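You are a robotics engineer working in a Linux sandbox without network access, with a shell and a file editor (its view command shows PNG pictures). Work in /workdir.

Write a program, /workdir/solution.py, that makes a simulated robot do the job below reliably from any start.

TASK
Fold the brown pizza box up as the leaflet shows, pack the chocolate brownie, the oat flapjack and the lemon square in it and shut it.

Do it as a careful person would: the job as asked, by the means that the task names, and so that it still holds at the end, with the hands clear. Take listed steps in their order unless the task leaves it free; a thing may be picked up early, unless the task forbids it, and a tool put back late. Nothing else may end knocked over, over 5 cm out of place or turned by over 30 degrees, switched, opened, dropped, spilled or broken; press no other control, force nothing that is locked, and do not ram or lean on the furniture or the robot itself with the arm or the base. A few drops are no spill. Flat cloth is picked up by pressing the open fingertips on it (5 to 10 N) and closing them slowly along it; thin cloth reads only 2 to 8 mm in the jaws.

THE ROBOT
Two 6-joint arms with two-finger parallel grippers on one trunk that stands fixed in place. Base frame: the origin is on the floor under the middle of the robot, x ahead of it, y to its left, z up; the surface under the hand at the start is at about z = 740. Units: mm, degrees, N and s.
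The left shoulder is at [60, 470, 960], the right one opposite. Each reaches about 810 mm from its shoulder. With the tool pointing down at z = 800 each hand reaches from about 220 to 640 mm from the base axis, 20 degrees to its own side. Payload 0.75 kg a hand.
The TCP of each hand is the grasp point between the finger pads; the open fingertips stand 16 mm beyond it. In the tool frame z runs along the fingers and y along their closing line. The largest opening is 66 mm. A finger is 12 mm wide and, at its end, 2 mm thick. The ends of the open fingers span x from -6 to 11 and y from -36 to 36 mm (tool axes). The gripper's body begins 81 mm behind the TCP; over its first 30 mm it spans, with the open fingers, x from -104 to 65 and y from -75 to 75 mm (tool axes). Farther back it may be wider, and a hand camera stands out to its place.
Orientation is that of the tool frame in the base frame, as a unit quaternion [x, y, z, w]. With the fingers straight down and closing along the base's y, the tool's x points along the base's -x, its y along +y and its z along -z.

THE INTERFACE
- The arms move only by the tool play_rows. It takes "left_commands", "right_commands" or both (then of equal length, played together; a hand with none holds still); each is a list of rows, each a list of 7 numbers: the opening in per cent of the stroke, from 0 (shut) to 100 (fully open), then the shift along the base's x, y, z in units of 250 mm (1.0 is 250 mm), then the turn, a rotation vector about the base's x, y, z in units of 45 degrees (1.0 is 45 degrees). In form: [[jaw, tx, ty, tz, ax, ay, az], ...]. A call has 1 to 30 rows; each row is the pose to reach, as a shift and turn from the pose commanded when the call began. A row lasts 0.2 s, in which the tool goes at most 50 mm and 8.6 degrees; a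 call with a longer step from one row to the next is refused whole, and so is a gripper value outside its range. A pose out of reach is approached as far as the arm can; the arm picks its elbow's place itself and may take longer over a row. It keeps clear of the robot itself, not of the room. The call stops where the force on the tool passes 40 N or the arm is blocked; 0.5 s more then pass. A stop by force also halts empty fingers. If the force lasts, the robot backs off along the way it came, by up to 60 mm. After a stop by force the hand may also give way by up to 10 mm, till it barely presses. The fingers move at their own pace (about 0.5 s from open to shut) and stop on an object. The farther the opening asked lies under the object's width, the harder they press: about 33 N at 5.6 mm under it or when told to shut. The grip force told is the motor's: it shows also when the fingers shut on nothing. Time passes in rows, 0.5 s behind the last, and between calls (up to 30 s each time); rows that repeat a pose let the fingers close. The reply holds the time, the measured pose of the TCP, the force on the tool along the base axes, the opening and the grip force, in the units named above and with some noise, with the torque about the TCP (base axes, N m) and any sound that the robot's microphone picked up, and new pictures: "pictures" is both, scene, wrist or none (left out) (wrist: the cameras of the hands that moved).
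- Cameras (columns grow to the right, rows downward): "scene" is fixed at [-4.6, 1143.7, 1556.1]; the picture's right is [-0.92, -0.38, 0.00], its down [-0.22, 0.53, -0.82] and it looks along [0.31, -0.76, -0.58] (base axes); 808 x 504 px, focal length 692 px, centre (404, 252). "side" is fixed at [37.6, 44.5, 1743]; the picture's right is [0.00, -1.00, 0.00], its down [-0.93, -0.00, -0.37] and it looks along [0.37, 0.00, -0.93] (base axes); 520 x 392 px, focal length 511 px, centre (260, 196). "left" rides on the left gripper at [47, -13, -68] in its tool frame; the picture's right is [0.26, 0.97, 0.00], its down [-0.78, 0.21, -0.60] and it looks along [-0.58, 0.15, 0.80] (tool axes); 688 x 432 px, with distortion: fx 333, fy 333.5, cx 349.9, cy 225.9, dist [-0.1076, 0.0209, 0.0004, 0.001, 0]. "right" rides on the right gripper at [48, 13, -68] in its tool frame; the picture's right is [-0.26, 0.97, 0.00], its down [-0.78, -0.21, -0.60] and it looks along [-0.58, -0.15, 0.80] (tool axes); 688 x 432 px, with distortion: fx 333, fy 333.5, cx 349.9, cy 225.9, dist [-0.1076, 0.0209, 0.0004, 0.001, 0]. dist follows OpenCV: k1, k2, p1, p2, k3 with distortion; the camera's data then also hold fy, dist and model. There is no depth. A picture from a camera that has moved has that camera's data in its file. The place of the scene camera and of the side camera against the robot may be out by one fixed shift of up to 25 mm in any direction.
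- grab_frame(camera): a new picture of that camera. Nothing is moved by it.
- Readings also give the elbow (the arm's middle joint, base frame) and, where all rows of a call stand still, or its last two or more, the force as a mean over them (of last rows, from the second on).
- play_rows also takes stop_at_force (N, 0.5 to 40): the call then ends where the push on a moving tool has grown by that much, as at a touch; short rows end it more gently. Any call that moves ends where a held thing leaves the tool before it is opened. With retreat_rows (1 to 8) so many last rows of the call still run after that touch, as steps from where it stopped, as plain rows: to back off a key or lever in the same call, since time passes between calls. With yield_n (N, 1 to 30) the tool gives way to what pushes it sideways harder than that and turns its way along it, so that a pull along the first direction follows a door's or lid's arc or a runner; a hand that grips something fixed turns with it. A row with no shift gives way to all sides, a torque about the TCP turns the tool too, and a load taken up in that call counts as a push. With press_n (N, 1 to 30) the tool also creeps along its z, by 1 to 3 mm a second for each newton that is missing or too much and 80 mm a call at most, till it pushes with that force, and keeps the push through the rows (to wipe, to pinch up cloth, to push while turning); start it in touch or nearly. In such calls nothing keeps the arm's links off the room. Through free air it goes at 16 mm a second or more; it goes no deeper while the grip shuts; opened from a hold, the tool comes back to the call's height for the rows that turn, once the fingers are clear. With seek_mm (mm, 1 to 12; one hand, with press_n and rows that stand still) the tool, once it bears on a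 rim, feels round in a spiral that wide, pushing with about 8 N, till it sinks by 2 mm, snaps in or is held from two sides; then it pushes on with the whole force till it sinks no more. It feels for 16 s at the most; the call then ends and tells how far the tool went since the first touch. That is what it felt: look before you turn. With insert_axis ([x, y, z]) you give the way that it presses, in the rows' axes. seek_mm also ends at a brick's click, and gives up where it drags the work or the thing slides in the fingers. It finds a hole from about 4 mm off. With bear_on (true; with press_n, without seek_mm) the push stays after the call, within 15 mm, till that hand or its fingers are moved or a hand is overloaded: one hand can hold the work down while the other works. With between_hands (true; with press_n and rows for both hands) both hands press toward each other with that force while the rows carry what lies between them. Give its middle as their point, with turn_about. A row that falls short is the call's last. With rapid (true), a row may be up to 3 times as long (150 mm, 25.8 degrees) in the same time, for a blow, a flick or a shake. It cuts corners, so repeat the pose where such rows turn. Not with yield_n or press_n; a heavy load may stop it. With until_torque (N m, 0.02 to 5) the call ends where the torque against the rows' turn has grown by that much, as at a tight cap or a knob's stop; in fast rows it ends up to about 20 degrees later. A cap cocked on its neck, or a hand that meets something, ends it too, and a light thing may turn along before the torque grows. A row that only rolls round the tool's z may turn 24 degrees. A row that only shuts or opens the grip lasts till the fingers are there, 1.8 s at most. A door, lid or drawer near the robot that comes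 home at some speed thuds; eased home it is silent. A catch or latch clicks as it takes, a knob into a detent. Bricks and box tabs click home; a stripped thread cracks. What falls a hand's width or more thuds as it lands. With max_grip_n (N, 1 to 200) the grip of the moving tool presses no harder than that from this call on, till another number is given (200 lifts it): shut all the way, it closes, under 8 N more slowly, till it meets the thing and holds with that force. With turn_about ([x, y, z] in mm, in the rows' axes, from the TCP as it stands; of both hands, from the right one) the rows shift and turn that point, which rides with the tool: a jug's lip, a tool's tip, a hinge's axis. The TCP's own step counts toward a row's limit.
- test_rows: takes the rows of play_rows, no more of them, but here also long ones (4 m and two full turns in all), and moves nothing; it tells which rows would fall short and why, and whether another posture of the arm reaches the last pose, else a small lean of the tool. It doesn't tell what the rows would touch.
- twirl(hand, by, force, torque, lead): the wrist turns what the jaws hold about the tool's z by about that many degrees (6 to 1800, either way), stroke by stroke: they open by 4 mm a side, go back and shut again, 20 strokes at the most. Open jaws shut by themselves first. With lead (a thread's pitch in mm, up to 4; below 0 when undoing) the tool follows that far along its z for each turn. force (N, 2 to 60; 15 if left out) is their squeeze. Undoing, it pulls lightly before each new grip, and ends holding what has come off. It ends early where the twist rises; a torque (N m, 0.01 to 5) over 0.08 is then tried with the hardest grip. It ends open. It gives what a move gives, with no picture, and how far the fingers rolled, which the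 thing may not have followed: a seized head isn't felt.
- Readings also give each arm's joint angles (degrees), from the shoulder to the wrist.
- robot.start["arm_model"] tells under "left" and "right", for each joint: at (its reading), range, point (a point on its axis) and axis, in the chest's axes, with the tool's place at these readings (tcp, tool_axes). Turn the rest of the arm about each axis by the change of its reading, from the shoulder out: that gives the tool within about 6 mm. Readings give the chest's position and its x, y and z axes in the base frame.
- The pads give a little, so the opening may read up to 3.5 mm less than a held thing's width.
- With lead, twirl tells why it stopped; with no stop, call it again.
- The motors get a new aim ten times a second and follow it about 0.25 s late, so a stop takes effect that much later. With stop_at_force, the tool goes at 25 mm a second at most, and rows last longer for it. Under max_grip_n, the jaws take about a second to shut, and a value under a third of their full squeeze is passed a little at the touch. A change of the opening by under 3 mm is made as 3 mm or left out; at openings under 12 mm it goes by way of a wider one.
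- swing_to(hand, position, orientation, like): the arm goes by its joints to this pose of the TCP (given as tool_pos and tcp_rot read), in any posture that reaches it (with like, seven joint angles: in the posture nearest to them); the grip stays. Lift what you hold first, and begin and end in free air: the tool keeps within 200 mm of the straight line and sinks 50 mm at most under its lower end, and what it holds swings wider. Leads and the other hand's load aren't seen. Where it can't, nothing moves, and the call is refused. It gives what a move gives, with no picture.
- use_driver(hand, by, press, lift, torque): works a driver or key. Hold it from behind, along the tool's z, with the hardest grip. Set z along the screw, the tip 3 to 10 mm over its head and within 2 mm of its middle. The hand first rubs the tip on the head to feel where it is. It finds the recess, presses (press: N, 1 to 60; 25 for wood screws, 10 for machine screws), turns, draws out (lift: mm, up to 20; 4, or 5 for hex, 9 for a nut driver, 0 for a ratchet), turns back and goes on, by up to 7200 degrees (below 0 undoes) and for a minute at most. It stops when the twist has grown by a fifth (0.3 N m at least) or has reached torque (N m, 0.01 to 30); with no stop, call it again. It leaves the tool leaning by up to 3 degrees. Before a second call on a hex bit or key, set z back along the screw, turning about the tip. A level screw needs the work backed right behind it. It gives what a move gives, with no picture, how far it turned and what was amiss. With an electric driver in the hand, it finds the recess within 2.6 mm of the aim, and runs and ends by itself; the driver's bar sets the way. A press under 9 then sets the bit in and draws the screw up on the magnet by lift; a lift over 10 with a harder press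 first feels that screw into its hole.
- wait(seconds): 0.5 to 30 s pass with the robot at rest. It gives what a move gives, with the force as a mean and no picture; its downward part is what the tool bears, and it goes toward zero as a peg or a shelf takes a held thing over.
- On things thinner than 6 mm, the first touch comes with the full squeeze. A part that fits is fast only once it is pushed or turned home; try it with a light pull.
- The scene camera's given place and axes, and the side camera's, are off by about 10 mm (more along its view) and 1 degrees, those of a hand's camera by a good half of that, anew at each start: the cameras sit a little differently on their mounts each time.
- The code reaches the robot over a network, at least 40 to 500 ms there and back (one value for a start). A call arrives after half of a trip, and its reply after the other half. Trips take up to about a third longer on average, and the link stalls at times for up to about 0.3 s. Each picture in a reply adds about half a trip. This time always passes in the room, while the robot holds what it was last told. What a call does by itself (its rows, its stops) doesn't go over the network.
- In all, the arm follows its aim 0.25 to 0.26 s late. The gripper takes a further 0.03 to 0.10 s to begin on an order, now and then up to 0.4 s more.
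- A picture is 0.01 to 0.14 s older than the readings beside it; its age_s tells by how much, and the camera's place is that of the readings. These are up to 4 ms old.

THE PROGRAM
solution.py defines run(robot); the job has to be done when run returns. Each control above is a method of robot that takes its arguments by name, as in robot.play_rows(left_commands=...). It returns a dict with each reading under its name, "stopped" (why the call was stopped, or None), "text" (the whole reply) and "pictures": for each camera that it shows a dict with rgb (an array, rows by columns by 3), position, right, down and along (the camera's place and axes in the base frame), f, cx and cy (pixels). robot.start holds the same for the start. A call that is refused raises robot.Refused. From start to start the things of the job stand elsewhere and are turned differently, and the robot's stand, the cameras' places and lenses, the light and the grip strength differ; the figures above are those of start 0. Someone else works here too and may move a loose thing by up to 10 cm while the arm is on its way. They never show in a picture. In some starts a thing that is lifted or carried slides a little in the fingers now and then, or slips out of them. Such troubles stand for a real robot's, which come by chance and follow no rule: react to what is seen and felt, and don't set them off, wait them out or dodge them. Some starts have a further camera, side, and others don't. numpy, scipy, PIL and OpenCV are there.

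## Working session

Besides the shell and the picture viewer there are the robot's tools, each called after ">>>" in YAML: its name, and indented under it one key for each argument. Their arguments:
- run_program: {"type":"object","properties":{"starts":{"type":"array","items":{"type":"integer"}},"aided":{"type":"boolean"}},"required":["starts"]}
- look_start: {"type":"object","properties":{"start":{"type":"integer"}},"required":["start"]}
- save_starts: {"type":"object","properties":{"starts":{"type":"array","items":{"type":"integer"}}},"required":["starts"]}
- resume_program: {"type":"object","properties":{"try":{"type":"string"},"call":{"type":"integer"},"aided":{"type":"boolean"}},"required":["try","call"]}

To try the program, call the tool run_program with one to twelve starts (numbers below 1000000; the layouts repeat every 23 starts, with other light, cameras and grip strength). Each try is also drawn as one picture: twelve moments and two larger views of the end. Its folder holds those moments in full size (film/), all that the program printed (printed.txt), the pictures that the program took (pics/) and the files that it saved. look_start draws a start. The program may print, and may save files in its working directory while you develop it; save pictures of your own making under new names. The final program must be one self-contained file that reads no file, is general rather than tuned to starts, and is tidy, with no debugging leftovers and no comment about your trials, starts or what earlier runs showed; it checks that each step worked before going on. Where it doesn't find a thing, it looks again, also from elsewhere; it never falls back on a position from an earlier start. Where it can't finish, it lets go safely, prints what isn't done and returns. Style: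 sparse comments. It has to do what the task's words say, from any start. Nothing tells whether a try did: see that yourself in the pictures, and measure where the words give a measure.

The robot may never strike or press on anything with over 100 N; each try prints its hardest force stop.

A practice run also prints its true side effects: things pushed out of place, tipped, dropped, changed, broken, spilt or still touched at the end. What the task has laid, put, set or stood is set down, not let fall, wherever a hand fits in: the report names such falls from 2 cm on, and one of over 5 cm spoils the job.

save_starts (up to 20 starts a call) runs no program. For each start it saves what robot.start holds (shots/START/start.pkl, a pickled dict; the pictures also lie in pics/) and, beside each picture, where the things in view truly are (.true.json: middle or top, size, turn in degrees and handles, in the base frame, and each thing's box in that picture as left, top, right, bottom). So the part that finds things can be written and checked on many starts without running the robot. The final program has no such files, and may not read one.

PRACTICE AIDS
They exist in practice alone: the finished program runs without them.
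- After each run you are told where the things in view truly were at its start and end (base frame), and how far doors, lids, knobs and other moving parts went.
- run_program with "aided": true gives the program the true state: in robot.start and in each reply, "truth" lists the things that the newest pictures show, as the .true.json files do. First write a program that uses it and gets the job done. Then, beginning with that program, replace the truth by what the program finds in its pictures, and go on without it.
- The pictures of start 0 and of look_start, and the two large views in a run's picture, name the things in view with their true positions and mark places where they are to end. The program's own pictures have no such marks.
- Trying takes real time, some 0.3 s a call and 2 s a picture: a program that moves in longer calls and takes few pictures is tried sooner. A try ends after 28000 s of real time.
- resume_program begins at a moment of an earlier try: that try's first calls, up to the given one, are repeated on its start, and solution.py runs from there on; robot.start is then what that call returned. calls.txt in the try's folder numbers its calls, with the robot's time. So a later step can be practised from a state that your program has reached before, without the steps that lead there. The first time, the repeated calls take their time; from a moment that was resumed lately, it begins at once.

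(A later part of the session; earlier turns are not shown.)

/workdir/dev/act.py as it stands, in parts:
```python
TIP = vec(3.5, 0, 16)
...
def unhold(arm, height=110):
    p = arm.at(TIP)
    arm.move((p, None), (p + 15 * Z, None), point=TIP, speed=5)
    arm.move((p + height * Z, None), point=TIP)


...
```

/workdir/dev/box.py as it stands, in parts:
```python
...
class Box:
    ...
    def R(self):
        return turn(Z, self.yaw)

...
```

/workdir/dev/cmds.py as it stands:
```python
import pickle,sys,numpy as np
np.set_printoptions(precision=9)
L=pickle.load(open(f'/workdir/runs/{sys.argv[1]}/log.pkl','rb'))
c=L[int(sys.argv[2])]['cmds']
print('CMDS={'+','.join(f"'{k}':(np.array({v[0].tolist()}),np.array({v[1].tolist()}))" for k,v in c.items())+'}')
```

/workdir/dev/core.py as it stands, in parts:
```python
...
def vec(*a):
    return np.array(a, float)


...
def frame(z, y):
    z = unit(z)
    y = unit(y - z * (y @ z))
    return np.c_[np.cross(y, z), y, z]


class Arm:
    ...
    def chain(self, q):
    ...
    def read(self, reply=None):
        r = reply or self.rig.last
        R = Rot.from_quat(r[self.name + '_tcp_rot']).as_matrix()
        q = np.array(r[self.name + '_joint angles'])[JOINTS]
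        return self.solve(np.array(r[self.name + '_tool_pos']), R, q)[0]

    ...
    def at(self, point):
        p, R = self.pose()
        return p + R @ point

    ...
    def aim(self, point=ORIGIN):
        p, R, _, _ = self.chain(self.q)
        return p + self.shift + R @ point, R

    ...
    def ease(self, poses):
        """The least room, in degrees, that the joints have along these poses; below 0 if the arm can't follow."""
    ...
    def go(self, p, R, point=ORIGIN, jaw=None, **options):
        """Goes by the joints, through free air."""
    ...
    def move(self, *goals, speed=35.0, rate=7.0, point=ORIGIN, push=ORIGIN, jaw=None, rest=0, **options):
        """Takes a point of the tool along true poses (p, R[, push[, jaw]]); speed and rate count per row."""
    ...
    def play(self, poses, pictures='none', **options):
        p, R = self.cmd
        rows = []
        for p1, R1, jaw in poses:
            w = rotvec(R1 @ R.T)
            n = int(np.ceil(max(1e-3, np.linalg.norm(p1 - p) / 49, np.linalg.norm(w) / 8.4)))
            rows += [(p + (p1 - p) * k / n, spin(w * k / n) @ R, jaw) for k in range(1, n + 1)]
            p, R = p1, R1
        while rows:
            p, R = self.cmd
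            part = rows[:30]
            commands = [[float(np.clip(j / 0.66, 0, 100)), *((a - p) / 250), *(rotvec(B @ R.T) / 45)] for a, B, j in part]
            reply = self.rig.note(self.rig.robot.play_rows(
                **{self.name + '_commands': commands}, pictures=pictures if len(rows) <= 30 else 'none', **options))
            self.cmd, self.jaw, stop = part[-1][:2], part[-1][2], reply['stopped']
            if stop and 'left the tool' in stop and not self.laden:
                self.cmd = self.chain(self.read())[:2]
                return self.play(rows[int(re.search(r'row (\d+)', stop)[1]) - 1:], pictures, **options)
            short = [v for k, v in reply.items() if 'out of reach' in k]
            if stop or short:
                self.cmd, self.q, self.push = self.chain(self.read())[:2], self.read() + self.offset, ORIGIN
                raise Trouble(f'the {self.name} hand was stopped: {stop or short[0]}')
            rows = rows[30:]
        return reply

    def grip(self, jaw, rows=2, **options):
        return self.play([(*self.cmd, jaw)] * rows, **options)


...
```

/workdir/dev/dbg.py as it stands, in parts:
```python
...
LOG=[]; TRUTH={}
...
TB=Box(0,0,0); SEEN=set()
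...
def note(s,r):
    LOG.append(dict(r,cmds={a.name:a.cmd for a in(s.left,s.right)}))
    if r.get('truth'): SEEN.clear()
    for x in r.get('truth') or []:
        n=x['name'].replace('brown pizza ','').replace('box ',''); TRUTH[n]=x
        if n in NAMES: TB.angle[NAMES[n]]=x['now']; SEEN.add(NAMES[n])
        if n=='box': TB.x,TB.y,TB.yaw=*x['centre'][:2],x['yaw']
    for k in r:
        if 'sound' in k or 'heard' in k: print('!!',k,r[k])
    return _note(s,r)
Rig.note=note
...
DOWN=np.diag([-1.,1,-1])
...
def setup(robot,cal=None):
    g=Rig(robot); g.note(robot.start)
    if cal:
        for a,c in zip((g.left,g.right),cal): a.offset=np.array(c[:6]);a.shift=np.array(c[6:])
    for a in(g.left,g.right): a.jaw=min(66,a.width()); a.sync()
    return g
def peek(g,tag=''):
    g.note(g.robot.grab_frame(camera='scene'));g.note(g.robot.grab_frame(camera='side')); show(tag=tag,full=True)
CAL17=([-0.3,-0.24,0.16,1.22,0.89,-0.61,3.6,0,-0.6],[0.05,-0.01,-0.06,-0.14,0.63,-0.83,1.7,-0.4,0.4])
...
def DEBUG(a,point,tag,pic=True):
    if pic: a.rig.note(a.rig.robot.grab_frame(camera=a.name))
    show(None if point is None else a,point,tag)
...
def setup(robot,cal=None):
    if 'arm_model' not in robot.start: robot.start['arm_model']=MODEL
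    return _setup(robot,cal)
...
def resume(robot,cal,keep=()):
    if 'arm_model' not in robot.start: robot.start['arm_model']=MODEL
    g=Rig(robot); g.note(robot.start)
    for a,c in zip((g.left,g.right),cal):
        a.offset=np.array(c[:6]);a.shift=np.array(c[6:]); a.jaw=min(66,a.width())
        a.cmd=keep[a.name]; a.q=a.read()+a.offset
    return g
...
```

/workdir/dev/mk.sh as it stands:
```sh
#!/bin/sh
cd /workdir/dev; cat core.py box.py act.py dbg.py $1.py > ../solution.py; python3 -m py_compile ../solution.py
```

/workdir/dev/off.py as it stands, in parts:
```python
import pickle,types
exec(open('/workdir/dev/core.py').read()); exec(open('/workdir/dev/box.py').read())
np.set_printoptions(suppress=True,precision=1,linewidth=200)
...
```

>>> resume_program:
  try: "036_start17"
  call: 290
  aided: true

```text
start 17: the program ran to its end; ended at 587 s after 34 calls; force stops 0; side effects: none; picture: runs/039_start17/film.png
truly, at the start (base frame, mm): brown pizza box middle [465.0, 60.0, 741.0], turned -6.0 degrees; chocolate brownie middle [407.0, -283.0, 758.0], turned -52.0 degrees; brown pizza box inside top [465.0, 62.0, 743.0], turned -6.0 degrees; oat flapjack middle [476.0, -241.0, 757.0], turned -62.0 degrees; lemon square middle [544.0, -199.0, 757.0], turned -55.0 degrees; brown pizza box left side middle [357.0, 70.0, 741.0], turned to 0.0 degrees (shut 90.0, open 0.0); white serving board middle [476.0, -241.0, 744.0], turned -58.0 degrees; brown pizza box inner wall middle [449.0, -107.0, 741.0], turned to 0.0 degrees (shut 90.0, open 0.0); brown pizza box left back ear middle [368.0, 183.0, 741.0], turned to 0.0 degrees (shut 90.0, open 0.0); brown pizza box wall top middle [451.0, -80.0, 741.0], turned to -0.0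 degrees (shut 90.0, open 0.0); brown pizza box left front ear middle [346.0, -44.0, 741.0], turned to -0.0 degrees (shut 90.0, open 0.0); brown pizza box front wall middle [454.0, -53.0, 741.0], turned to -0.0 degrees (shut 90.0, open 0.0); brown pizza box back wall middle [476.0, 173.0, 741.0], turned to -0.0 degrees (shut 90.0, open 0.0); brown pizza box left lid wing middle [389.0, 293.0, 741.0], turned to 0.0 degrees (shut 90.0, open 0.0); brown pizza box right front ear middle [561.0, -65.0, 741.0], turned to -0.0 degrees (shut 90.0, open 0.0); brown pizza box lid middle [486.0, 280.0, 741.0], turned to 0.0 degrees (shut 90.0, open 0.0)
truly, at the end (base frame, mm): brown pizza box middle [382.0, 123.0, 742.0], turned 5.0 degrees; chocolate brownie middle [407.0, -283.0, 758.0], turned -52.0 degrees; brown pizza box inside top [381.0, 124.0, 743.0], turned 5.0 degrees; oat flapjack middle [476.0, -241.0, 757.0], turned -62.0 degrees; lemon square middle [544.0, -199.0, 757.0], turned -55.0 degrees; brown pizza box wall top middle [388.0, 37.0, 791.0], turned to 69.9 degrees (shut 90.0, open 0.0); brown pizza box inner wall middle [388.0, 41.0, 768.0], turned to 108.2 degrees (shut 90.0, open 0.0); brown pizza box front wall middle [389.0, 34.0, 766.0], turned to 89.7 degrees (shut 90.0, open 0.0); brown pizza box right front ear middle [444.0, 42.0, 766.0], turned to 89.6 degrees (shut 90.0, open 0.0); brown pizza box left back ear middle [316.0, 210.0, 766.0], turned to 76.1 degrees (shut 90.0, open 0.0); brown pizza box back wall middle [373.0, 236.0, 742.0], turned to -0.0 degrees (shut 90.0, open 0.0); brown pizza box right back ear middle [433.0, 219.0, 766.0], turned to 75.8 degrees (shut 90.0, open 0.0); brown pizza box left side middle [297.0, 116.0,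 766.0], turned to 88.4 degrees (shut 90.0, open 0.0); brown pizza box right side middle [466.0, 129.0, 766.0], turned to 88.5 degrees (shut 90.0, open 0.0); brown pizza box lid middle [364.0, 343.0, 741.0], turned to 0.0 degrees (shut 90.0, open 0.0); brown pizza box left lid wing middle [266.0, 339.0, 742.0], turned to 0.1 degrees (shut 90.0, open 0.0)
truly, parts that move: brown pizza box left side turns from 90 (shut) to 0 (open) degrees: 0 at the start, 0 to 90.8 on the way, 88.4 at the end; brown pizza box inner wall turns from 90 (shut) to 0 (open) degrees: 0 at the start, 0 to 108.2 on the way, 108.2 at the end; brown pizza box left back ear turns from 90 (shut) to 0 (open) degrees: 0 at the start, 0 to 76.2 on the way, 76.1 at the end; brown pizza box wall top turns from 90 (shut) to 0 (open) degrees: -0 at the start, -0 to 91 on the way, 69.9 at the end; brown pizza box left front ear turns from 90 (shut) to 0 (open) degrees: -0 at the start, -0 to 101.5 on the way, 89.6 at the end; brown pizza box front wall turns from 90 (shut) to 0 (open) degrees: -0 at the start, -0 to 90.1 on the way, 89.7 at the end; brown pizza box back wall turns from 90 (shut) to 0 (open) degrees: -0 at the start, -0 to 0.6 on the way, -0 at the end; brown pizza box left lid wing turns from 90 (shut) to 0 (open) degrees: 0 at the start, 0 to 0.1 on the way, 0.1 at the end
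4  box 372,112,1 LS=81 RS=79 WT=47 IW=15 LFE=75 RFE=72 LBE=76 RBE=76
side 10
8 hold l[ 0 27  3] F[-2  1 25] w0/18 box 373,111,1
13 roll r[ -5 -71  67] F[-7 -8  4] w42/0 box 375,113,2 LS=76 RS=76 FW=74 WT=59 IW=22 LFE=89 RFE=90
15 roll r[ -5 -62  61] F[-7 -6  8] w43/2 LS=79 RS=78 FW=82 IW=27 LFE=102 RFE=102
17 roll r[ -5 -61  43] F[-2 -3  6] w40/1 LS=91 RS=89 WT=81 IW=34 LFE=94 RFE=89
19 roll r[ -4 -62  33] F[-7 -5  8] w38/1 FW=85 WT=74 IW=60 LFE=89
21 roll r[ -3 -66  20] F[ -8 -10   4] w31/1 LS=89 FW=88 WT=91 IW=61
24 roll r[ -3 -71  18] F[4 7 0] w21/4 box 376,113,2 IW=71
26 roll r[ -2 -77  19] F[ 5  9 -1] w15/13 box 377,116,3 LS=88 FW=90 WT=74 IW=96
28 roll r[ -2 -83  20] F[-10 -16   0] w8/21 box 379,119,3 z0 t1 WT=73 IW=107
30 roll r[ -4 -83  20] F[-12 -18   1] w9/21 box 382,123,5 z0 t1
32 roll r[  1 -62  28] F[ -7 -10   0] w40/0 box 382,123,5 WT=70 IW=108
34  box 382,123,5 LS=88 RS=88 FW=90 WT=70 IW=108 LFE=90 RFE=90 LBE=76 RBE=76
```

```bash
cd /workdir; python3 - <<'E'
import pickle
L=pickle.load(open('runs/039_start17/log.pkl','rb'))
for i,r in enumerate(L):
    t=r.get('text','')
    if any(w in t.lower() for w in('click','sound','heard','thud')): print(i,t[:900])
print(L[30].keys())
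import json
for x in L[-1]['truth']+L[-2]['truth']:
    if any(w in x['name'] for w in('inner','wall top','goal','tab','slot')): print(x)
E
ls runs/039_start17/pics | tail -6
```

```text
dict_keys(['stopped', 'text', 'taken', 'truth', 'pictures', 'cmds'])
{'name': 'brown pizza box wall top', 'centre': [388.0, 37.0, 791.0], 'moves': 'turns', 'axis': [-1.0, -0.08, 0.0], 'pivot': [389.0, 34.0, 790.0], 'now': 69.9, 'shut_open': [90.0, 0.0]}
{'name': 'brown pizza box inner wall', 'centre': [388.0, 41.0, 768.0], 'handles': [[388.0, 42.0, 753.0]], 'moves': 'turns', 'axis': [-1.0, -0.08, 0.0], 'pivot': [388.0, 40.0, 792.0], 'now': 108.2, 'shut_open': [90.0, 0.0]}
{'name': 'brown pizza box wall top', 'centre': [388.0, 37.0, 791.0], 'moves': 'turns', 'axis': [-1.0, -0.08, 0.0], 'pivot': [389.0, 34.0, 790.0], 'now': 69.9, 'shut_open': [90.0, 0.0]}
{'name': 'brown pizza box inner wall', 'centre': [388.0, 41.0, 768.0], 'handles': [[388.0, 42.0, 753.0]], 'moves': 'turns', 'axis': [-1.0, -0.08, 0.0], 'pivot': [388.0, 40.0, 792.0], 'now': 108.2, 'shut_open': [90.0, 0.0]}
369_right.json
369_right.png
370_scene.json
370_scene.png
371_side.json
371_side.png
```

```bash
cd /workdir; cat > dev/e25.py <<'E'
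@guard
def run(robot):
    g=resume(robot,CAL17,CMDS); L,R=g.left,g.right; peek(g)
    R.move((R.aim()[0]+70*Z,None)); R.go(vec(330,-200,950),DOWN); unhold(L)
    Q=TB.R@frame(-Z,X)
    if L.ease([(TB(0,-84,60),Q)])<0: Q=TB.R@frame(-Z,-X)
    p=TB(0,-84,53)
    L.go(p+50*Z,Q,point=TIP,jaw=0); L.move((p+5*Z,None),point=TIP,speed=10)
    for f in(5,10,15,20,25):
        r=L.move((p,None),point=TIP,push=-f*Z,speed=3,rest=2); DEBUG(L,TIP,f'press {f}')
        if 'click' in r['text']: print(r['text'])
    unhold(L,60); DEBUG(L,TIP,'up'); peek(g)
E
python3 dev/cmds.py 039_start17 -1 >> dev/e25.py; dev/mk.sh e25; tail -1 runs/039_start17/calls.txt
```

```text
324 587.0 s grab_frame
```

>>> resume_program:
  try: "039_start17"
  call: 324
  aided: true

```text
start 17: the program ran to its end; ended at 612 s after 23 calls; force stops 0; side effects: none; picture: runs/040_start17/film.png
truly, at the start (base frame, mm): brown pizza box middle [465.0, 60.0, 741.0], turned -6.0 degrees; chocolate brownie middle [407.0, -283.0, 758.0], turned -52.0 degrees; brown pizza box inside top [465.0, 62.0, 743.0], turned -6.0 degrees; oat flapjack middle [476.0, -241.0, 757.0], turned -62.0 degrees; lemon square middle [544.0, -199.0, 757.0], turned -55.0 degrees; brown pizza box left side middle [357.0, 70.0, 741.0], turned to 0.0 degrees (shut 90.0, open 0.0); white serving board middle [476.0, -241.0, 744.0], turned -58.0 degrees; brown pizza box inner wall middle [449.0, -107.0, 741.0], turned to 0.0 degrees (shut 90.0, open 0.0); brown pizza box left back ear middle [368.0, 183.0, 741.0], turned to 0.0 degrees (shut 90.0, open 0.0); brown pizza box wall top middle [451.0, -80.0, 741.0], turned to -0.0 degrees (shut 90.0, open 0.0); brown pizza box left front ear middle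 [346.0, -44.0, 741.0], turned to -0.0 degrees (shut 90.0, open 0.0); brown pizza box front wall middle [454.0, -53.0, 741.0], turned to -0.0 degrees (shut 90.0, open 0.0); brown pizza box back wall middle [476.0, 173.0, 741.0], turned to -0.0 degrees (shut 90.0, open 0.0); brown pizza box left lid wing middle [389.0, 293.0, 741.0], turned to 0.0 degrees (shut 90.0, open 0.0); brown pizza box right front ear middle [561.0, -65.0, 741.0], turned to -0.0 degrees (shut 90.0, open 0.0); brown pizza box lid middle [486.0, 280.0, 741.0], turned to 0.0 degrees (shut 90.0, open 0.0)
truly, at the end (base frame, mm): brown pizza box middle [381.0, 123.0, 741.0], turned 5.0 degrees; chocolate brownie middle [407.0, -283.0, 758.0], turned -52.0 degrees; brown pizza box inside top [381.0, 125.0, 743.0], turned 5.0 degrees; oat flapjack middle [476.0, -241.0, 757.0], turned -62.0 degrees; lemon square middle [544.0, -199.0, 757.0], turned -55.0 degrees; brown pizza box wall top middle [388.0, 37.0, 791.0], turned to 70.0 degrees (shut 90.0, open 0.0); brown pizza box inner wall middle [388.0, 41.0, 768.0], turned to 107.9 degrees (shut 90.0, open 0.0); brown pizza box front wall middle [388.0, 34.0, 766.0], turned to 89.7 degrees (shut 90.0, open 0.0); brown pizza box right side middle [466.0, 130.0, 766.0], turned to 88.4 degrees (shut 90.0, open 0.0); brown pizza box left side middle [297.0, 116.0, 766.0], turned to 88.3 degrees (shut 90.0, open 0.0); brown pizza box right back ear middle [432.0, 220.0, 766.0], turned to 75.8 degrees (shut 90.0, open 0.0); brown pizza box left back ear middle [316.0, 210.0, 766.0], turned to 76.1 degrees (shut 90.0, open 0.0); brown pizza box back wall middle [372.0, 236.0, 741.0], turned to -0.0 degrees (shut 90.0, open 0.0); white serving board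 middle [476.0, -241.0, 744.0], turned -58.0 degrees; brown pizza box lid middle [364.0, 344.0, 741.0], turned to 0.0 degrees (shut 90.0, open 0.0); brown pizza box right lid wing middle [461.0, 355.0, 742.0], turned to 0.1 degrees (shut 90.0, open 0.0)
truly, parts that move: brown pizza box left side turns from 90 (shut) to 0 (open) degrees: 0 at the start, 0 to 90.8 on the way, 88.3 at the end; brown pizza box inner wall turns from 90 (shut) to 0 (open) degrees: 0 at the start, 0 to 108.2 on the way, 107.9 at the end; brown pizza box left back ear turns from 90 (shut) to 0 (open) degrees: 0 at the start, 0 to 76.2 on the way, 76.1 at the end; brown pizza box wall top turns from 90 (shut) to 0 (open) degrees: -0 at the start, -0 to 91 on the way, 70 at the end; brown pizza box left front ear turns from 90 (shut) to 0 (open) degrees: -0 at the start, -0 to 101.5 on the way, 89.6 at the end; brown pizza box front wall turns from 90 (shut) to 0 (open) degrees: -0 at the start, -0 to 90.1 on the way, 89.7 at the end; brown pizza box back wall turns from 90 (shut) to 0 (open) degrees: -0 at the start, -0 to 0.6 on the way, -0 at the end; brown pizza box left lid wing turns from 90 (shut) to 0 (open) degrees: 0 at the start, 0 to 0.1 on the way, 0.1 at the end
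2  box 382,123,5 LS=88 RS=88 FW=90 WT=70 IW=108 LFE=90 RFE=90 LBE=76 RBE=76
10 press 5 l[ 11 -94  70] F[ 1 -3  3] w0/18
12 press 10 l[  9 -91  62] F[0 1 2] w0/18
14 press 15 l[  8 -89  56] F[0 0 3] w0/18
16 press 20 l[  7 -87  54] F[ 3 -5  8] w0/19
18 press 25 l[  7 -88  54] F[  7 -10  13] w0/18
21 up l[  23 -100  133] F[ 0  0 -4] w0/18 box 381,123,5
23  box 381,123,5 LS=88 RS=88 FW=90 WT=70 IW=108 LFE=90 RFE=90 LBE=76 RBE=76
```

```bash
cd /workdir; sed -i 's/g=resume(robot,CAL17,CMDS)/g=setup(robot,CAL17)/' dev/e25.py; dev/mk.sh e25
```

```text
(no output)
```

>>> resume_program:
  try: "039_start17"
  call: 324
  aided: true

```text
start 17: the program crashed; ended at 588 s after 2 calls; force stops 0; side effects: bake box is still touched; picture: runs/041_start17/film.png
truly, at the start (base frame, mm): brown pizza box middle [465.0, 60.0, 741.0], turned -6.0 degrees; chocolate brownie middle [407.0, -283.0, 758.0], turned -52.0 degrees; brown pizza box inside top [465.0, 62.0, 743.0], turned -6.0 degrees; oat flapjack middle [476.0, -241.0, 757.0], turned -62.0 degrees; lemon square middle [544.0, -199.0, 757.0], turned -55.0 degrees; brown pizza box left side middle [357.0, 70.0, 741.0], turned to 0.0 degrees (shut 90.0, open 0.0); white serving board middle [476.0, -241.0, 744.0], turned -58.0 degrees; brown pizza box inner wall middle [449.0, -107.0, 741.0], turned to 0.0 degrees (shut 90.0, open 0.0); brown pizza box left back ear middle [368.0, 183.0, 741.0], turned to 0.0 degrees (shut 90.0, open 0.0); brown pizza box wall top middle [451.0, -80.0, 741.0], turned to -0.0 degrees (shut 90.0, open 0.0); brown pizza box left front ear middle [346.0, -44.0, 741.0], turned to -0.0 degrees (shut 90.0, open 0.0); brown pizza box front wall middle [454.0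, -53.0, 741.0], turned to -0.0 degrees (shut 90.0, open 0.0); brown pizza box back wall middle [476.0, 173.0, 741.0], turned to -0.0 degrees (shut 90.0, open 0.0); brown pizza box left lid wing middle [389.0, 293.0, 741.0], turned to 0.0 degrees (shut 90.0, open 0.0); brown pizza box right front ear middle [561.0, -65.0, 741.0], turned to -0.0 degrees (shut 90.0, open 0.0); brown pizza box lid middle [486.0, 280.0, 741.0], turned to 0.0 degrees (shut 90.0, open 0.0)
truly, at the end (base frame, mm): brown pizza box middle [380.0, 124.0, 741.0], turned 5.0 degrees; chocolate brownie middle [407.0, -283.0, 758.0], turned -52.0 degrees; brown pizza box inside top [380.0, 125.0, 743.0], turned 5.0 degrees; oat flapjack middle [476.0, -241.0, 757.0], turned -62.0 degrees; lemon square middle [544.0, -199.0, 757.0], turned -55.0 degrees; brown pizza box wall top middle [387.0, 38.0, 791.0], turned to 69.7 degrees (shut 90.0, open 0.0); brown pizza box inner wall middle [387.0, 42.0, 768.0], turned to 108.3 degrees (shut 90.0, open 0.0); brown pizza box front wall middle [388.0, 35.0, 766.0], turned to 89.7 degrees (shut 90.0, open 0.0); brown pizza box left back ear middle [315.0, 211.0, 766.0], turned to 76.1 degrees (shut 90.0, open 0.0); brown pizza box back wall middle [372.0, 237.0, 741.0], turned to 0.0 degrees (shut 90.0, open 0.0); brown pizza box right back ear middle [432.0, 220.0, 766.0], turned to 75.8 degrees (shut 90.0, open 0.0); brown pizza box left side middle [296.0, 117.0, 766.0], turned to 88.4 degrees (shut 90.0, open 0.0); brown pizza box right side middle [465.0, 130.0, 766.0], turned to 88.5 degrees (shut 90.0, open 0.0); brown pizza box lid middle [363.0, 344.0, 741.0], turned to -0.0 degrees (shut 90.0, open 0.0); brown pizza box left lid wing middle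 [265.0, 340.0, 742.0], turned to 0.1 degrees (shut 90.0, open 0.0); brown pizza box right lid wing middle [461.0, 355.0, 742.0], turned to 0.1 degrees (shut 90.0, open 0.0)
truly, parts that move: brown pizza box left side turns from 90 (shut) to 0 (open) degrees: 0 at the start, 0 to 88.4 on the way, 88.4 at the end; brown pizza box inner wall turns from 90 (shut) to 0 (open) degrees: 0 at the start, 0 to 108.3 on the way, 108.3 at the end; brown pizza box left back ear turns from 90 (shut) to 0 (open) degrees: 0 at the start, 0 to 76.1 on the way, 76.1 at the end; brown pizza box wall top turns from 90 (shut) to 0 (open) degrees: -0 at the start, -0 to 69.9 on the way, 69.7 at the end; brown pizza box left front ear turns from 90 (shut) to 0 (open) degrees: -0 at the start, -0 to -0 on the way, -0 at the end; brown pizza box front wall turns from 90 (shut) to 0 (open) degrees: -0 at the start, -0 to 89.7 on the way, 89.7 at the end; brown pizza box back wall turns from 90 (shut) to 0 (open) degrees: -0 at the start, -0 to -0 on the way, 0 at the end; brown pizza box left lid wing turns from 90 (shut) to 0 (open) degrees: 0 at the start, 0 to 0.1 on the way, 0.1 at the end
Traceback (most recent call last):
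  File "solution.py", line 532, in run
    try: f(robot)
         ~^^^^^^^
  File "solution.py", line 556, in run
    g=setup(robot,CAL17); L,R=g.left,g.right; peek(g)
  File "solution.py", line 542, in setup
    return _setup(robot,cal)
  File "solution.py", line 525, in setup
    for a in(g.left,g.right): a.jaw=min(66,a.width()); a.sync()
                                                       ~~~~~~^^
  File "solution.py", line 121, in sync
    self.rig.note(self.rig.robot.swing_to(hand=self.name, position=list(p), orientation=list(Rot.from_matrix(R).as_quat())))
                  ~~~~~~~~~~~~~~~~~~~~~~~^^^^^^^^^^^^^^^^^^^^^^^^^^^^^^^^^^^^^^^^^^^^^^^^^^^^^^^^^^^^^^^^^^^^^^^^^^^^^^^^^^
Refused: it found no way there; nothing moved
```

```bash
cd /workdir; sed -i 's/^    R.move((R.aim()\[0\]+70/    roll(g,TB); R.move((R.aim()[0]+70/' dev/e25.py; sed -i '/^CMDS/d' dev/e25.py; python3 - <<'E'
s=open('/workdir/dev/dbg.py').read()
s=s.replace("""    for k in r:
        if 'sound' in k or 'heard' in k: print('!!',k,r[k])
""","""    for l in r.get('text','').split('\\n'):
        if re.search('click|sound|heard|thud|microph',l): print('!!',len(LOG)-1,l[:200])
""")
open('/workdir/dev/dbg.py','w').write(s)
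E
dev/mk.sh e25
```

```text
(no output)
```

>>> resume_program:
  try: "036_start17"
  call: 290
  aided: true

```text
start 17: the program ran to its end; ended at 612 s after 53 calls; force stops 0; side effects: none; picture: runs/042_start17/film.png
truly, at the start (base frame, mm): brown pizza box middle [465.0, 60.0, 741.0], turned -6.0 degrees; chocolate brownie middle [407.0, -283.0, 758.0], turned -52.0 degrees; brown pizza box inside top [465.0, 62.0, 743.0], turned -6.0 degrees; oat flapjack middle [476.0, -241.0, 757.0], turned -62.0 degrees; lemon square middle [544.0, -199.0, 757.0], turned -55.0 degrees; brown pizza box left side middle [357.0, 70.0, 741.0], turned to 0.0 degrees (shut 90.0, open 0.0); white serving board middle [476.0, -241.0, 744.0], turned -58.0 degrees; brown pizza box inner wall middle [449.0, -107.0, 741.0], turned to 0.0 degrees (shut 90.0, open 0.0); brown pizza box left back ear middle [368.0, 183.0, 741.0], turned to 0.0 degrees (shut 90.0, open 0.0); brown pizza box wall top middle [451.0, -80.0, 741.0], turned to -0.0 degrees (shut 90.0, open 0.0); brown pizza box left front ear middle [346.0, -44.0, 741.0], turned to -0.0 degrees (shut 90.0, open 0.0); brown pizza box front wall middle [454.0, -53.0, 741.0], turned to -0.0 degrees (shut 90.0, open 0.0); brown pizza box back wall middle [476.0, 173.0, 741.0], turned to -0.0 degrees (shut 90.0, open 0.0); brown pizza box left lid wing middle [389.0, 293.0, 741.0], turned to 0.0 degrees (shut 90.0, open 0.0); brown pizza box right front ear middle [561.0, -65.0, 741.0], turned to -0.0 degrees (shut 90.0, open 0.0); brown pizza box lid middle [486.0, 280.0, 741.0], turned to 0.0 degrees (shut 90.0, open 0.0)
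truly, at the end (base frame, mm): brown pizza box middle [383.0, 124.0, 742.0], turned 5.0 degrees; chocolate brownie middle [407.0, -283.0, 758.0], turned -52.0 degrees; brown pizza box inside top [383.0, 126.0, 743.0], turned 5.0 degrees; oat flapjack middle [476.0, -241.0, 757.0], turned -62.0 degrees; lemon square middle [544.0, -199.0, 757.0], turned -55.0 degrees; brown pizza box wall top middle [391.0, 39.0, 791.0], turned to 69.9 degrees (shut 90.0, open 0.0); brown pizza box inner wall middle [391.0, 43.0, 768.0], turned to 108.0 degrees (shut 90.0, open 0.0); brown pizza box front wall middle [392.0, 35.0, 766.0], turned to 89.7 degrees (shut 90.0, open 0.0); brown pizza box right side middle [468.0, 132.0, 766.0], turned to 88.4 degrees (shut 90.0, open 0.0); brown pizza box left side middle [299.0, 116.0, 766.0], turned to 88.3 degrees (shut 90.0, open 0.0); brown pizza box right back ear middle [433.0, 222.0, 766.0], turned to 75.8 degrees (shut 90.0, open 0.0); brown pizza box left back ear middle [317.0, 211.0, 766.0], turned to 76.1 degrees (shut 90.0, open 0.0); brown pizza box back wall middle [373.0, 237.0, 742.0], turned to -0.0 degrees (shut 90.0, open 0.0); white serving board middle [476.0, -241.0, 744.0], turned -58.0 degrees; brown pizza box lid middle [363.0, 345.0, 741.0], turned to 0.0 degrees (shut 90.0, open 0.0); brown pizza box right lid wing middle [460.0, 357.0, 742.0], turned to 0.1 degrees (shut 90.0, open 0.0)
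truly, parts that move: brown pizza box left side turns from 90 (shut) to 0 (open) degrees: 0 at the start, 0 to 90.8 on the way, 88.3 at the end; brown pizza box inner wall turns from 90 (shut) to 0 (open) degrees: 0 at the start, 0 to 108.3 on the way, 108 at the end; brown pizza box left back ear turns from 90 (shut) to 0 (open) degrees: 0 at the start, 0 to 76.2 on the way, 76.1 at the end; brown pizza box wall top turns from 90 (shut) to 0 (open) degrees: -0 at the start, -0 to 92.1 on the way, 69.9 at the end; brown pizza box left front ear turns from 90 (shut) to 0 (open) degrees: -0 at the start, -0 to 101.5 on the way, 89.6 at the end; brown pizza box front wall turns from 90 (shut) to 0 (open) degrees: -0 at the start, -0 to 89.8 on the way, 89.7 at the end; brown pizza box back wall turns from 90 (shut) to 0 (open) degrees: -0 at the start, -0 to 0.8 on the way, -0 at the end; brown pizza box left lid wing turns from 90 (shut) to 0 (open) degrees: 0 at the start, 0 to 0.1 on the way, 0.1 at the end
4  box 372,112,1 LS=81 RS=79 WT=47 IW=15 LFE=75 RFE=72 LBE=76 RBE=76
side 10
8 hold l[ 0 27  3] F[-2  1 25] w0/18 box 373,111,1
13 roll r[ -5 -71  67] F[-7 -8  4] w42/0 box 375,113,2 LS=76 RS=76 FW=74 WT=59 IW=22 LFE=89 RFE=90
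15 roll r[ -5 -62  61] F[-7 -6  8] w43/2 LS=79 RS=78 FW=82 IW=27 LFE=102 RFE=102
17 roll r[ -5 -61  43] F[-2 -3  6] w40/1 LS=91 RS=89 WT=81 IW=34 LFE=94 RFE=89
19 roll r[ -4 -62  33] F[-7 -5  8] w38/1 FW=85 WT=74 IW=60 LFE=89
21 roll r[ -4 -66  20] F[ -8 -10   3] w31/1 LS=89 FW=88 WT=92
24 roll r[ -3 -73  19] F[ 2  4 -1] w20/7 box 376,114,2 WT=90 IW=72
26 roll r[ -3 -76  21] F[ -7 -12   1] w15/13 box 378,115,3 z2 t1 FW=90 WT=75 IW=94
28 roll r[ -2 -83  22] F[ -8 -13   1] w9/16 box 380,119,4 z2 t1 WT=73 IW=107
30 roll r[ -2 -83  21] F[-11 -16   0] w9/16 box 383,124,5 z2 t1
32 roll r[  3 -62  26] F[1 2 1] w40/0 box 383,124,5 WT=70 IW=108
40 press 5 l[ 11 -94  70] F[ 3 -2  4] w0/18
42 press 10 l[  9 -91  63] F[ 2 -3  3] w0/18
44 press 15 l[  7 -88  55] F[-2  3  1] w0/18
46 press 20 l[  7 -88  54] F[-1  1  6] w0/19
48 press 25 l[  7 -88  54] F[  7 -10  13] w0/18 LS=88
51 up l[  20 -100  133] F[ 0 -1 -5] w0/19
53  box 383,124,5 LS=88 RS=88 FW=90 WT=70 IW=108 LFE=90 RFE=90 LBE=76 RBE=76
```

```bash
cd /workdir; python3 - <<'E'
import pickle,numpy as np
L=pickle.load(open('runs/042_start17/log.pkl','rb'))
for i in (20,22,23):
    r=L[i]; print(i,r.get('stopped')); print(r['left_tool_pos'],r['left_force'],r['right_tool_pos'],r['right_grip_width'],r['right_grasp_force'])
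print(L[22]['text'][:1500])
E
```

```text
20 None
[375.2, 147.5, 755.7] [-0.6, 2.8, 26.8] [374.3, 32.4, 774.9] 31.4 1.1
22 stopped in row 3 (right hand): the held thing left the tool; the commanded pose is now the measured one
[375.3, 147.6, 756.0] [0.8, 1.1, 4.9] [373.9, 33.7, 774.0] 20.1 8.5
23 None
[376.2, 147.8, 756.4] [0.6, 0.5, 2.7] [375.9, 33.7, 775.1] 19.8 6.7
t: 579.8
left_tool_pos: [375.3, 147.6, 756.0]
left_tcp_rot: [-0.01, 0.974, -0.227, 0.009]
left_force: [0.8, 1.1, 4.9]
left_wrist_torque: [0.09, -0.11, -0.02]
left_grip_width: 0.0
left_grasp_force: 18.9
left_joint angles: [37.0, 33.2, 0.0, 111.1, 49.1, 26.7, -4.8]
left_elbow: [231.1, 341.0, 1178.9]
right_tool_pos: [373.9, 33.7, 774.0]
right_tcp_rot: [-0.007, 0.996, -0.004, 0.085]
right_force: [4.2, 8.6, 3.8]
right_wrist_torque: [0.11, -0.05, 0.06]
right_grip_width: 20.1
right_grasp_force: 8.5
right_joint angles: [61.0, 60.3, 0.0, 46.4, -9.3, 69.1, 63.2]
right_elbow: [200.8, -215.9, 1056.9]
right joints allow a turn about the tool's z of: [110.0, -230.0]
chest position: [-0.3, -0.1, 960.1]
chest axes: [[1.0, 0.0, 0.0003], [0.0, 1.0, 0.0], [-0.0003, 0.0, 1.0]]
stopped in row 3 (right hand): the held thing left the tool; the commanded pose is now the measured one
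```

```bash
cd /workdir; python3 - <<'E'
s=open('/workdir/dev/core.py').read()
s=s.replace("""            if stop and 'left the tool' in stop and not self.laden:
""","""            if stop:
                self.other().restore()
            if stop and 'left the tool' in stop and not self.laden:
""")
s=s.replace("""    def grip(self, jaw, rows=2""","""    def other(self):
        return self.rig.left if self is self.rig.right else self.rig.right

    def restore(self):
        \"\"\"A stop makes both hands' commanded poses the measured ones; this takes up the former one again.\"\"\"
        aim, self.cmd = self.cmd, self.chain(self.read())[:2]
        self.play([(*aim, self.jaw)])

    def grip(self, jaw, rows=2""")
open('/workdir/dev/core.py','w').write(s)
E
dev/mk.sh e25
```

```text
(no output)
```

>>> resume_program:
  try: "036_start17"
  call: 290
  aided: true

```text
start 17: the program ran to its end; ended at 610 s after 52 calls; force stops 0; side effects: none; picture: runs/043_start17/film.png
truly, at the start (base frame, mm): brown pizza box middle [465.0, 60.0, 741.0], turned -6.0 degrees; chocolate brownie middle [407.0, -283.0, 758.0], turned -52.0 degrees; brown pizza box inside top [465.0, 62.0, 743.0], turned -6.0 degrees; oat flapjack middle [476.0, -241.0, 757.0], turned -62.0 degrees; lemon square middle [544.0, -199.0, 757.0], turned -55.0 degrees; brown pizza box left side middle [357.0, 70.0, 741.0], turned to 0.0 degrees (shut 90.0, open 0.0); white serving board middle [476.0, -241.0, 744.0], turned -58.0 degrees; brown pizza box inner wall middle [449.0, -107.0, 741.0], turned to 0.0 degrees (shut 90.0, open 0.0); brown pizza box left back ear middle [368.0, 183.0, 741.0], turned to 0.0 degrees (shut 90.0, open 0.0); brown pizza box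 wall top middle [451.0, -80.0, 741.0], turned to -0.0 degrees (shut 90.0, open 0.0); brown pizza box left front ear middle [346.0, -44.0, 741.0], turned to -0.0 degrees (shut 90.0, open 0.0); brown pizza box front wall middle [454.0, -53.0, 741.0], turned to -0.0 degrees (shut 90.0, open 0.0); brown pizza box back wall middle [476.0, 173.0, 741.0], turned to -0.0 degrees (shut 90.0, open 0.0); brown pizza box left lid wing middle [389.0, 293.0, 741.0], turned to 0.0 degrees (shut 90.0, open 0.0); brown pizza box right front ear middle [561.0, -65.0, 741.0], turned to -0.0 degrees (shut 90.0, open 0.0); brown pizza box lid middle [486.0, 280.0, 741.0], turned to 0.0 degrees (shut 90.0, open 0.0)
truly, at the end (base frame, mm): brown pizza box middle [375.0, 112.0, 742.0], turned 1.0 degrees; chocolate brownie middle [407.0, -283.0, 758.0], turned -52.0 degrees; brown pizza box inside top [375.0, 114.0, 743.0], turned 1.0 degrees; oat flapjack middle [476.0, -241.0, 757.0], turned -62.0 degrees; lemon square middle [544.0, -199.0, 757.0], turned -55.0 degrees; brown pizza box inner wall middle [378.0, 11.0, 797.0], turned to 47.7 degrees (shut 90.0, open 0.0); brown pizza box wall top middle [378.0, -9.0, 780.0], turned to 50.8 degrees (shut 90.0, open 0.0); brown pizza box front wall middle [378.0, 7.0, 759.0], turned to 47.1 degrees (shut 90.0, open 0.0); brown pizza box right front ear middle [435.0, 24.0, 769.0], turned to 81.1 degrees (shut 90.0, open 0.0); brown pizza box left front ear middle [318.0, 19.0, 770.0], turned to 78.8 degrees (shut 90.0, open 0.0); brown pizza box right side middle [462.0, 115.0, 766.0], turned to 83.6 degrees (shut 90.0, open 0.0); brown pizza box left side middle [287.0, 110.0, 765.0], turned to 81.0 degrees (shut 90.0, open 0.0);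 brown pizza box right back ear middle [433.0, 206.0, 768.0], turned to 75.8 degrees (shut 90.0, open 0.0); brown pizza box left back ear middle [311.0, 203.0, 769.0], turned to 76.2 degrees (shut 90.0, open 0.0); brown pizza box back wall middle [372.0, 226.0, 741.0], turned to -0.0 degrees (shut 90.0, open 0.0); white serving board middle [476.0, -241.0, 744.0], turned -58.0 degrees
truly, parts that move: brown pizza box left side turns from 90 (shut) to 0 (open) degrees: 0 at the start, 0 to 90.9 on the way, 81 at the end; brown pizza box inner wall turns from 90 (shut) to 0 (open) degrees: 0 at the start, 0 to 90.1 on the way, 47.7 at the end; brown pizza box left back ear turns from 90 (shut) to 0 (open) degrees: 0 at the start, 0 to 76.2 on the way, 76.2 at the end; brown pizza box wall top turns from 90 (shut) to 0 (open) degrees: -0 at the start, -0 to 92.3 on the way, 50.8 at the end; brown pizza box left front ear turns from 90 (shut) to 0 (open) degrees: -0 at the start, -0 to 101.5 on the way, 78.8 at the end; brown pizza box front wall turns from 90 (shut) to 0 (open) degrees: -0 at the start, -0 to 90.5 on the way, 47.1 at the end; brown pizza box back wall turns from 90 (shut) to 0 (open) degrees: -0 at the start, -1.7 to 0.1 on the way, -0 at the end; brown pizza box left lid wing turns from 90 (shut) to 0 (open) degrees: 0 at the start, 0 to 0.1 on the way, 0.1 at the end
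4  box 372,112,1 LS=81 RS=79 WT=47 IW=15 LFE=75 RFE=72 LBE=76 RBE=76
side 10
8 hold l[ 0 27  3] F[-2  1 25] w0/18 box 373,111,1
13 roll r[ -5 -71  67] F[-7 -8  4] w42/0 box 375,113,2 LS=76 RS=76 FW=74 WT=59 IW=22 LFE=89 RFE=90
15 roll r[ -5 -62  61] F[-7 -6  8] w43/2 LS=79 RS=78 FW=82 IW=27 LFE=102 RFE=102
17 roll r[ -5 -61  43] F[-6 -7  6] w40/1 LS=91 RS=90 FW=81 WT=82 IW=34 LFE=92 RFE=89
19 roll r[ -4 -62  31] F[-5 -2  6] w38/1 FW=85 WT=74 IW=60 LFE=89
21 roll r[ -3 -66  20] F[ -8 -10   3] w31/1 LS=89 FW=88 WT=90 IW=63
23 roll r[ -3 -72  18] F[ -9 -13   6] w21/3 WT=92 IW=68
25 roll r[ -3 -73  18] F[ 6 11  4] w18/27 FW=90 WT=81 IW=83 RFE=90
27 roll r[ -3 -75  18] F[ 5 10  4] w16/22 WT=77 IW=89
29 roll r[ -3 -75  18] F[-12 -19  13] w16/22
31 roll r[ -3 -62  17] F[ 9 18 -5] w41/1 LS=88 RS=88 FW=88 IW=74
39 press 5 l[  1 -88  63] F[-3  5 19] w0/18 box 375,113,2 z4 t2 LS=82 RS=84 FW=46 WT=53 IW=58 BW=-2 LFE=79 RFE=81
41 press 10 l[  1 -87  61] F[-1  1 22] w0/18 box 375,113,2 z2 t1 IW=60
43 press 15 l[  2 -82  53] F[-2  5 22] w0/19 box 375,112,1 LS=91 RS=91 WT=56 IW=68 BW=0 LFE=88 RFE=88
45 press 20 l[  2 -82  53] F[-4  8 27] w0/18
47 press 25 l[  2 -82  52] F[ 1  0 33] w0/18 WT=55 IW=69
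50 up l[  1 -81 108] F[ 0  0 -4] w0/18 LS=81 RS=84 FW=47 WT=51 IW=48 LFE=79 RFE=81
52  box 375,112,1 LS=81 RS=84 FW=47 WT=51 IW=48 LFE=79 RFE=81 LBE=76 RBE=76
```

```bash
cd /workdir; sed -i '/roll(g,TB)/d' dev/e25.py; dev/mk.sh e25; tail -1 runs/042_start17/calls.txt
```

```text
343 612.3 s grab_frame
```

>>> resume_program:
  try: "042_start17"
  call: 343
  aided: true

```text
start 17: the program ran to its end; ended at 630 s after 21 calls; force stops 0; side effects: none; picture: runs/044_start17/film.png
truly, at the start (base frame, mm): brown pizza box middle [465.0, 60.0, 741.0], turned -6.0 degrees; chocolate brownie middle [407.0, -283.0, 758.0], turned -52.0 degrees; brown pizza box inside top [465.0, 62.0, 743.0], turned -6.0 degrees; oat flapjack middle [476.0, -241.0, 757.0], turned -62.0 degrees; lemon square middle [544.0, -199.0, 757.0], turned -55.0 degrees; brown pizza box left side middle [357.0, 70.0, 741.0], turned to 0.0 degrees (shut 90.0, open 0.0); white serving board middle [476.0, -241.0, 744.0], turned -58.0 degrees; brown pizza box inner wall middle [449.0, -107.0, 741.0], turned to 0.0 degrees (shut 90.0, open 0.0); brown pizza box left back ear middle [368.0, 183.0, 741.0], turned to 0.0 degrees (shut 90.0, open 0.0); brown pizza box wall top middle [451.0, -80.0, 741.0], turned to -0.0 degrees (shut 90.0, open 0.0); brown pizza box left front ear middle [346.0, -44.0, 741.0], turned to -0.0 degrees (shut 90.0, open 0.0); brown pizza box front wall middle [454.0, -53.0, 741.0], turned to -0.0 degrees (shut 90.0, open 0.0); brown pizza box back wall middle [476.0, 173.0, 741.0], turned to -0.0 degrees (shut 90.0, open 0.0); brown pizza box left lid wing middle [389.0, 293.0, 741.0], turned to 0.0 degrees (shut 90.0, open 0.0);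 brown pizza box right front ear middle [561.0, -65.0, 741.0], turned to -0.0 degrees (shut 90.0, open 0.0); brown pizza box lid middle [486.0, 280.0, 741.0], turned to 0.0 degrees (shut 90.0, open 0.0)
truly, at the end (base frame, mm): brown pizza box middle [383.0, 124.0, 742.0], turned 5.0 degrees; chocolate brownie middle [407.0, -283.0, 758.0], turned -52.0 degrees; brown pizza box inside top [383.0, 126.0, 743.0], turned 5.0 degrees; oat flapjack middle [476.0, -241.0, 757.0], turned -62.0 degrees; lemon square middle [544.0, -199.0, 757.0], turned -55.0 degrees; brown pizza box wall top middle [391.0, 38.0, 791.0], turned to 70.2 degrees (shut 90.0, open 0.0); brown pizza box inner wall middle [391.0, 43.0, 768.0], turned to 107.1 degrees (shut 90.0, open 0.0); brown pizza box front wall middle [392.0, 35.0, 766.0], turned to 89.6 degrees (shut 90.0, open 0.0); brown pizza box left side middle [299.0, 116.0, 766.0], turned to 88.3 degrees (shut 90.0, open 0.0); brown pizza box right side middle [468.0, 132.0, 766.0], turned to 88.3 degrees (shut 90.0, open 0.0); brown pizza box left back ear middle [317.0, 211.0, 766.0], turned to 76.1 degrees (shut 90.0, open 0.0); brown pizza box right back ear middle [433.0, 221.0, 766.0], turned to 75.8 degrees (shut 90.0, open 0.0); brown pizza box back wall middle [373.0, 237.0, 742.0], turned to -0.1 degrees (shut 90.0, open 0.0); white serving board middle [476.0, -241.0, 744.0], turned -58.0 degrees; brown pizza box lid middle [363.0, 344.0, 741.0], turned to 0.1 degrees (shut 90.0, open 0.0); brown pizza box left lid wing middle [265.0, 339.0, 742.0], turned to 0.1 degrees (shut 90.0, open 0.0)
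truly, parts that move: brown pizza box left side turns from 90 (shut) to 0 (open) degrees: 0 at the start, 0 to 90.8 on the way, 88.3 at the end; brown pizza box inner wall turns from 90 (shut) to 0 (open) degrees: 0 at the start, 0 to 108.3 on the way, 107.1 at the end; brown pizza box left back ear turns from 90 (shut) to 0 (open) degrees: 0 at the start, 0 to 76.2 on the way, 76.1 at the end; brown pizza box wall top turns from 90 (shut) to 0 (open) degrees: -0 at the start, -0 to 92.1 on the way, 70.2 at the end; brown pizza box left front ear turns from 90 (shut) to 0 (open) degrees: -0 at the start, -0 to 101.5 on the way, 89.6 at the end; brown pizza box front wall turns from 90 (shut) to 0 (open) degrees: -0 at the start, -0 to 89.8 on the way, 89.6 at the end; brown pizza box back wall turns from 90 (shut) to 0 (open) degrees: -0 at the start, -1.3 to 0.8 on the way, -0.1 at the end; brown pizza box left lid wing turns from 90 (shut) to 0 (open) degrees: 0 at the start, 0 to 0.1 on the way, 0.1 at the end
4  box 383,124,5 LS=88 RS=88 FW=90 WT=70 IW=108 LFE=90 RFE=90 LBE=76 RBE=76
8 press 5 l[  0 -85  53] F[ 2 -2 16] w0/18 box 383,124,5 z2 t1 BW=-1
10 press 10 l[  1 -84  54] F[-6  8 17] w0/18 box 383,124,5 BW=-0
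12 press 15 l[  1 -84  54] F[-4  6 21] w0/18
14 press 20 l[  1 -84  53] F[-4  7 26] w0/18 IW=107
16 press 25 l[  1 -84  53] F[ 2 -2 34] w0/18
19 up l[  0 -84 110] F[ 0  0 -5] w0/18
21  box 383,124,5 LS=88 RS=88 FW=90 WT=70 IW=107 LFE=90 RFE=90 LBE=76 RBE=76
```

```bash
cd /workdir; cat > dev/e26.py <<'E'
@guard
def run(robot):
    g=setup(robot,CAL17); L,R=g.left,g.right; peek(g)
    Q=TB.R@frame(-Z,Y)
    p=TB(0,-85.5,16)
    L.go(p+70*Z,Q,point=TIP,jaw=30); L.move((p,None),point=TIP,speed=10); DEBUG(L,TIP,'down')
    for grip,f in((12,0),(12,8),(12,16),(20,16),(20,24),(8,10),(200,5)):
        r=L.move((L.at(TIP),None),point=TIP,push=-f*Z,speed=3,rest=3,jaw=0,max_grip_n=grip); DEBUG(L,TIP,f'grip {grip} press {f}'); print(TB.angle['top'],TB.angle['inner'],TB.angle['front'])
    L.move((L.at(TIP),None),point=TIP,jaw=30,rest=2); DEBUG(L,TIP,'open')
    unhold(L,90); DEBUG(L,TIP,'up'); peek(g)
E
dev/mk.sh e26; tail -1 runs/044_start17/calls.txt
```

```text
364 629.5 s grab_frame
```

>>> resume_program:
  try: "044_start17"
  call: 364
  aided: true

```text
start 17: the program ran to its end; ended at 655 s after 28 calls; force stops 0; side effects: none; picture: runs/045_start17/film.png
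truly, at the start (base frame, mm): brown pizza box middle [465.0, 60.0, 741.0], turned -6.0 degrees; chocolate brownie middle [407.0, -283.0, 758.0], turned -52.0 degrees; brown pizza box inside top [465.0, 62.0, 743.0], turned -6.0 degrees; oat flapjack middle [476.0, -241.0, 757.0], turned -62.0 degrees; lemon square middle [544.0, -199.0, 757.0], turned -55.0 degrees; brown pizza box left side middle [357.0, 70.0, 741.0], turned to 0.0 degrees (shut 90.0, open 0.0); white serving board middle [476.0, -241.0, 744.0], turned -58.0 degrees; brown pizza box inner wall middle [449.0, -107.0, 741.0], turned to 0.0 degrees (shut 90.0, open 0.0); brown pizza box left back ear middle [368.0, 183.0, 741.0], turned to 0.0 degrees (shut 90.0, open 0.0); brown pizza box wall top middle [451.0, -80.0, 741.0], turned to -0.0 degrees (shut 90.0, open 0.0); brown pizza box left front ear middle [346.0, -44.0, 741.0], turned to -0.0 degrees (shut 90.0, open 0.0); brown pizza box front wall middle [454.0, -53.0, 741.0], turned to -0.0 degrees (shut 90.0, open 0.0); brown pizza box back wall middle [476.0, 173.0, 741.0], turned to -0.0 degrees (shut 90.0, open 0.0); brown pizza box left lid wing middle [389.0, 293.0, 741.0], turned to 0.0 degrees (shut 90.0, open 0.0); brown pizza box right front ear middle [561.0, -65.0, 741.0], turned to -0.0 degrees (shut 90.0, open 0.0); brown pizza box lid middle [486.0, 280.0, 741.0], turned to 0.0 degrees (shut 90.0, open 0.0)
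truly, at the end (base frame, mm): brown pizza box middle [383.0, 127.0, 742.0], turned 5.0 degrees; chocolate brownie middle [407.0, -283.0, 758.0], turned -52.0 degrees; brown pizza box inside top [383.0, 129.0, 743.0], turned 5.0 degrees; oat flapjack middle [476.0, -241.0, 757.0], turned -62.0 degrees; lemon square middle [544.0, -199.0, 757.0], turned -55.0 degrees; brown pizza box wall top middle [391.0, 41.0, 790.0], turned to 76.8 degrees (shut 90.0, open 0.0); brown pizza box inner wall middle [391.0, 45.0, 767.0], turned to 102.1 degrees (shut 90.0, open 0.0); brown pizza box front wall middle [392.0, 38.0, 766.0], turned to 89.6 degrees (shut 90.0, open 0.0); brown pizza box right side middle [468.0, 135.0, 766.0], turned to 88.6 degrees (shut 90.0, open 0.0); brown pizza box left side middle [299.0, 119.0, 766.0], turned to 88.6 degrees (shut 90.0, open 0.0); brown pizza box right back ear middle [433.0, 224.0, 766.0], turned to 75.8 degrees (shut 90.0, open 0.0); brown pizza box left back ear middle [317.0, 213.0, 766.0], turned to 76.1 degrees (shut 90.0, open 0.0); brown pizza box back wall middle [373.0, 240.0, 741.0], turned to -0.0 degrees (shut 90.0, open 0.0); white serving board middle [476.0, -241.0, 744.0], turned -58.0 degrees; brown pizza box lid middle [363.0, 347.0, 741.0], turned to 0.0 degrees (shut 90.0, open 0.0); brown pizza box right lid wing middle [460.0, 359.0, 742.0], turned to 0.1 degrees (shut 90.0, open 0.0)
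truly, parts that move: brown pizza box left side turns from 90 (shut) to 0 (open) degrees: 0 at the start, 0 to 88.6 on the way, 88.6 at the end; brown pizza box inner wall turns from 90 (shut) to 0 (open) degrees: 0 at the start, 0 to 108.3 on the way, 102.1 at the end; brown pizza box left back ear turns from 90 (shut) to 0 (open) degrees: 0 at the start, 0 to 76.1 on the way, 76.1 at the end; brown pizza box wall top turns from 90 (shut) to 0 (open) degrees: -0 at the start, -0 to 77.2 on the way, 76.8 at the end; brown pizza box left front ear turns from 90 (shut) to 0 (open) degrees: -0 at the start, -0 to -0 on the way, -0 at the end; brown pizza box front wall turns from 90 (shut) to 0 (open) degrees: -0 at the start, -0 to 89.8 on the way, 89.6 at the end; brown pizza box back wall turns from 90 (shut) to 0 (open) degrees: -0 at the start, -1.3 to -0 on the way, -0 at the end; brown pizza box left lid wing turns from 90 (shut) to 0 (open) degrees: 0 at the start, 0 to 0.1 on the way, 0.1 at the end
4  box 383,124,5 LS=88 RS=88 FW=90 WT=70 IW=107 LBE=76 RBE=76
7 down l[  0 -86  14] F[ 3 -2  3] w30/0
9 grip 12 press 0 l[ -1 -87   8] F[-3  3  1] w11/9 box 383,127,5 IW=108
69.6 108.3 89.8
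11 grip 12 press 8 l[ -1 -88   7] F[ 1 -1 12] w9/12 box 382,128,5 WT=76 IW=104
75.8 104.5 89.8
13 grip 12 press 16 l[ -1 -88   3] F[-2  3 20] w9/12 WT=77 IW=103
77.1 103.2 89.7
15 grip 20 press 16 l[ -1 -88   3] F[-2  3 24] w9/22
77.1 103.2 89.7
17 grip 20 press 24 l[ -1 -88   3] F[-7 11 30] w9/22
77.1 103.2 89.7
19 grip 8 press 10 l[ -2 -88   3] F[ 3 -5  7] w9/22 box 383,128,5
77.2 103.2 89.7
21 grip 200 press 5 l[ -1 -88   3] F[ 2 -2  0] w8/22 box 383,127,5
77.1 103.3 89.7
23 open l[  0 -89   8] F[-4  6 -1] w30/0 IW=102
26 up l[ -1 -87  93] F[ 0  0 -5] w30/0
28  box 383,127,5 LS=89 RS=89 FW=90 WT=77 IW=102 LBE=76 RBE=76
```

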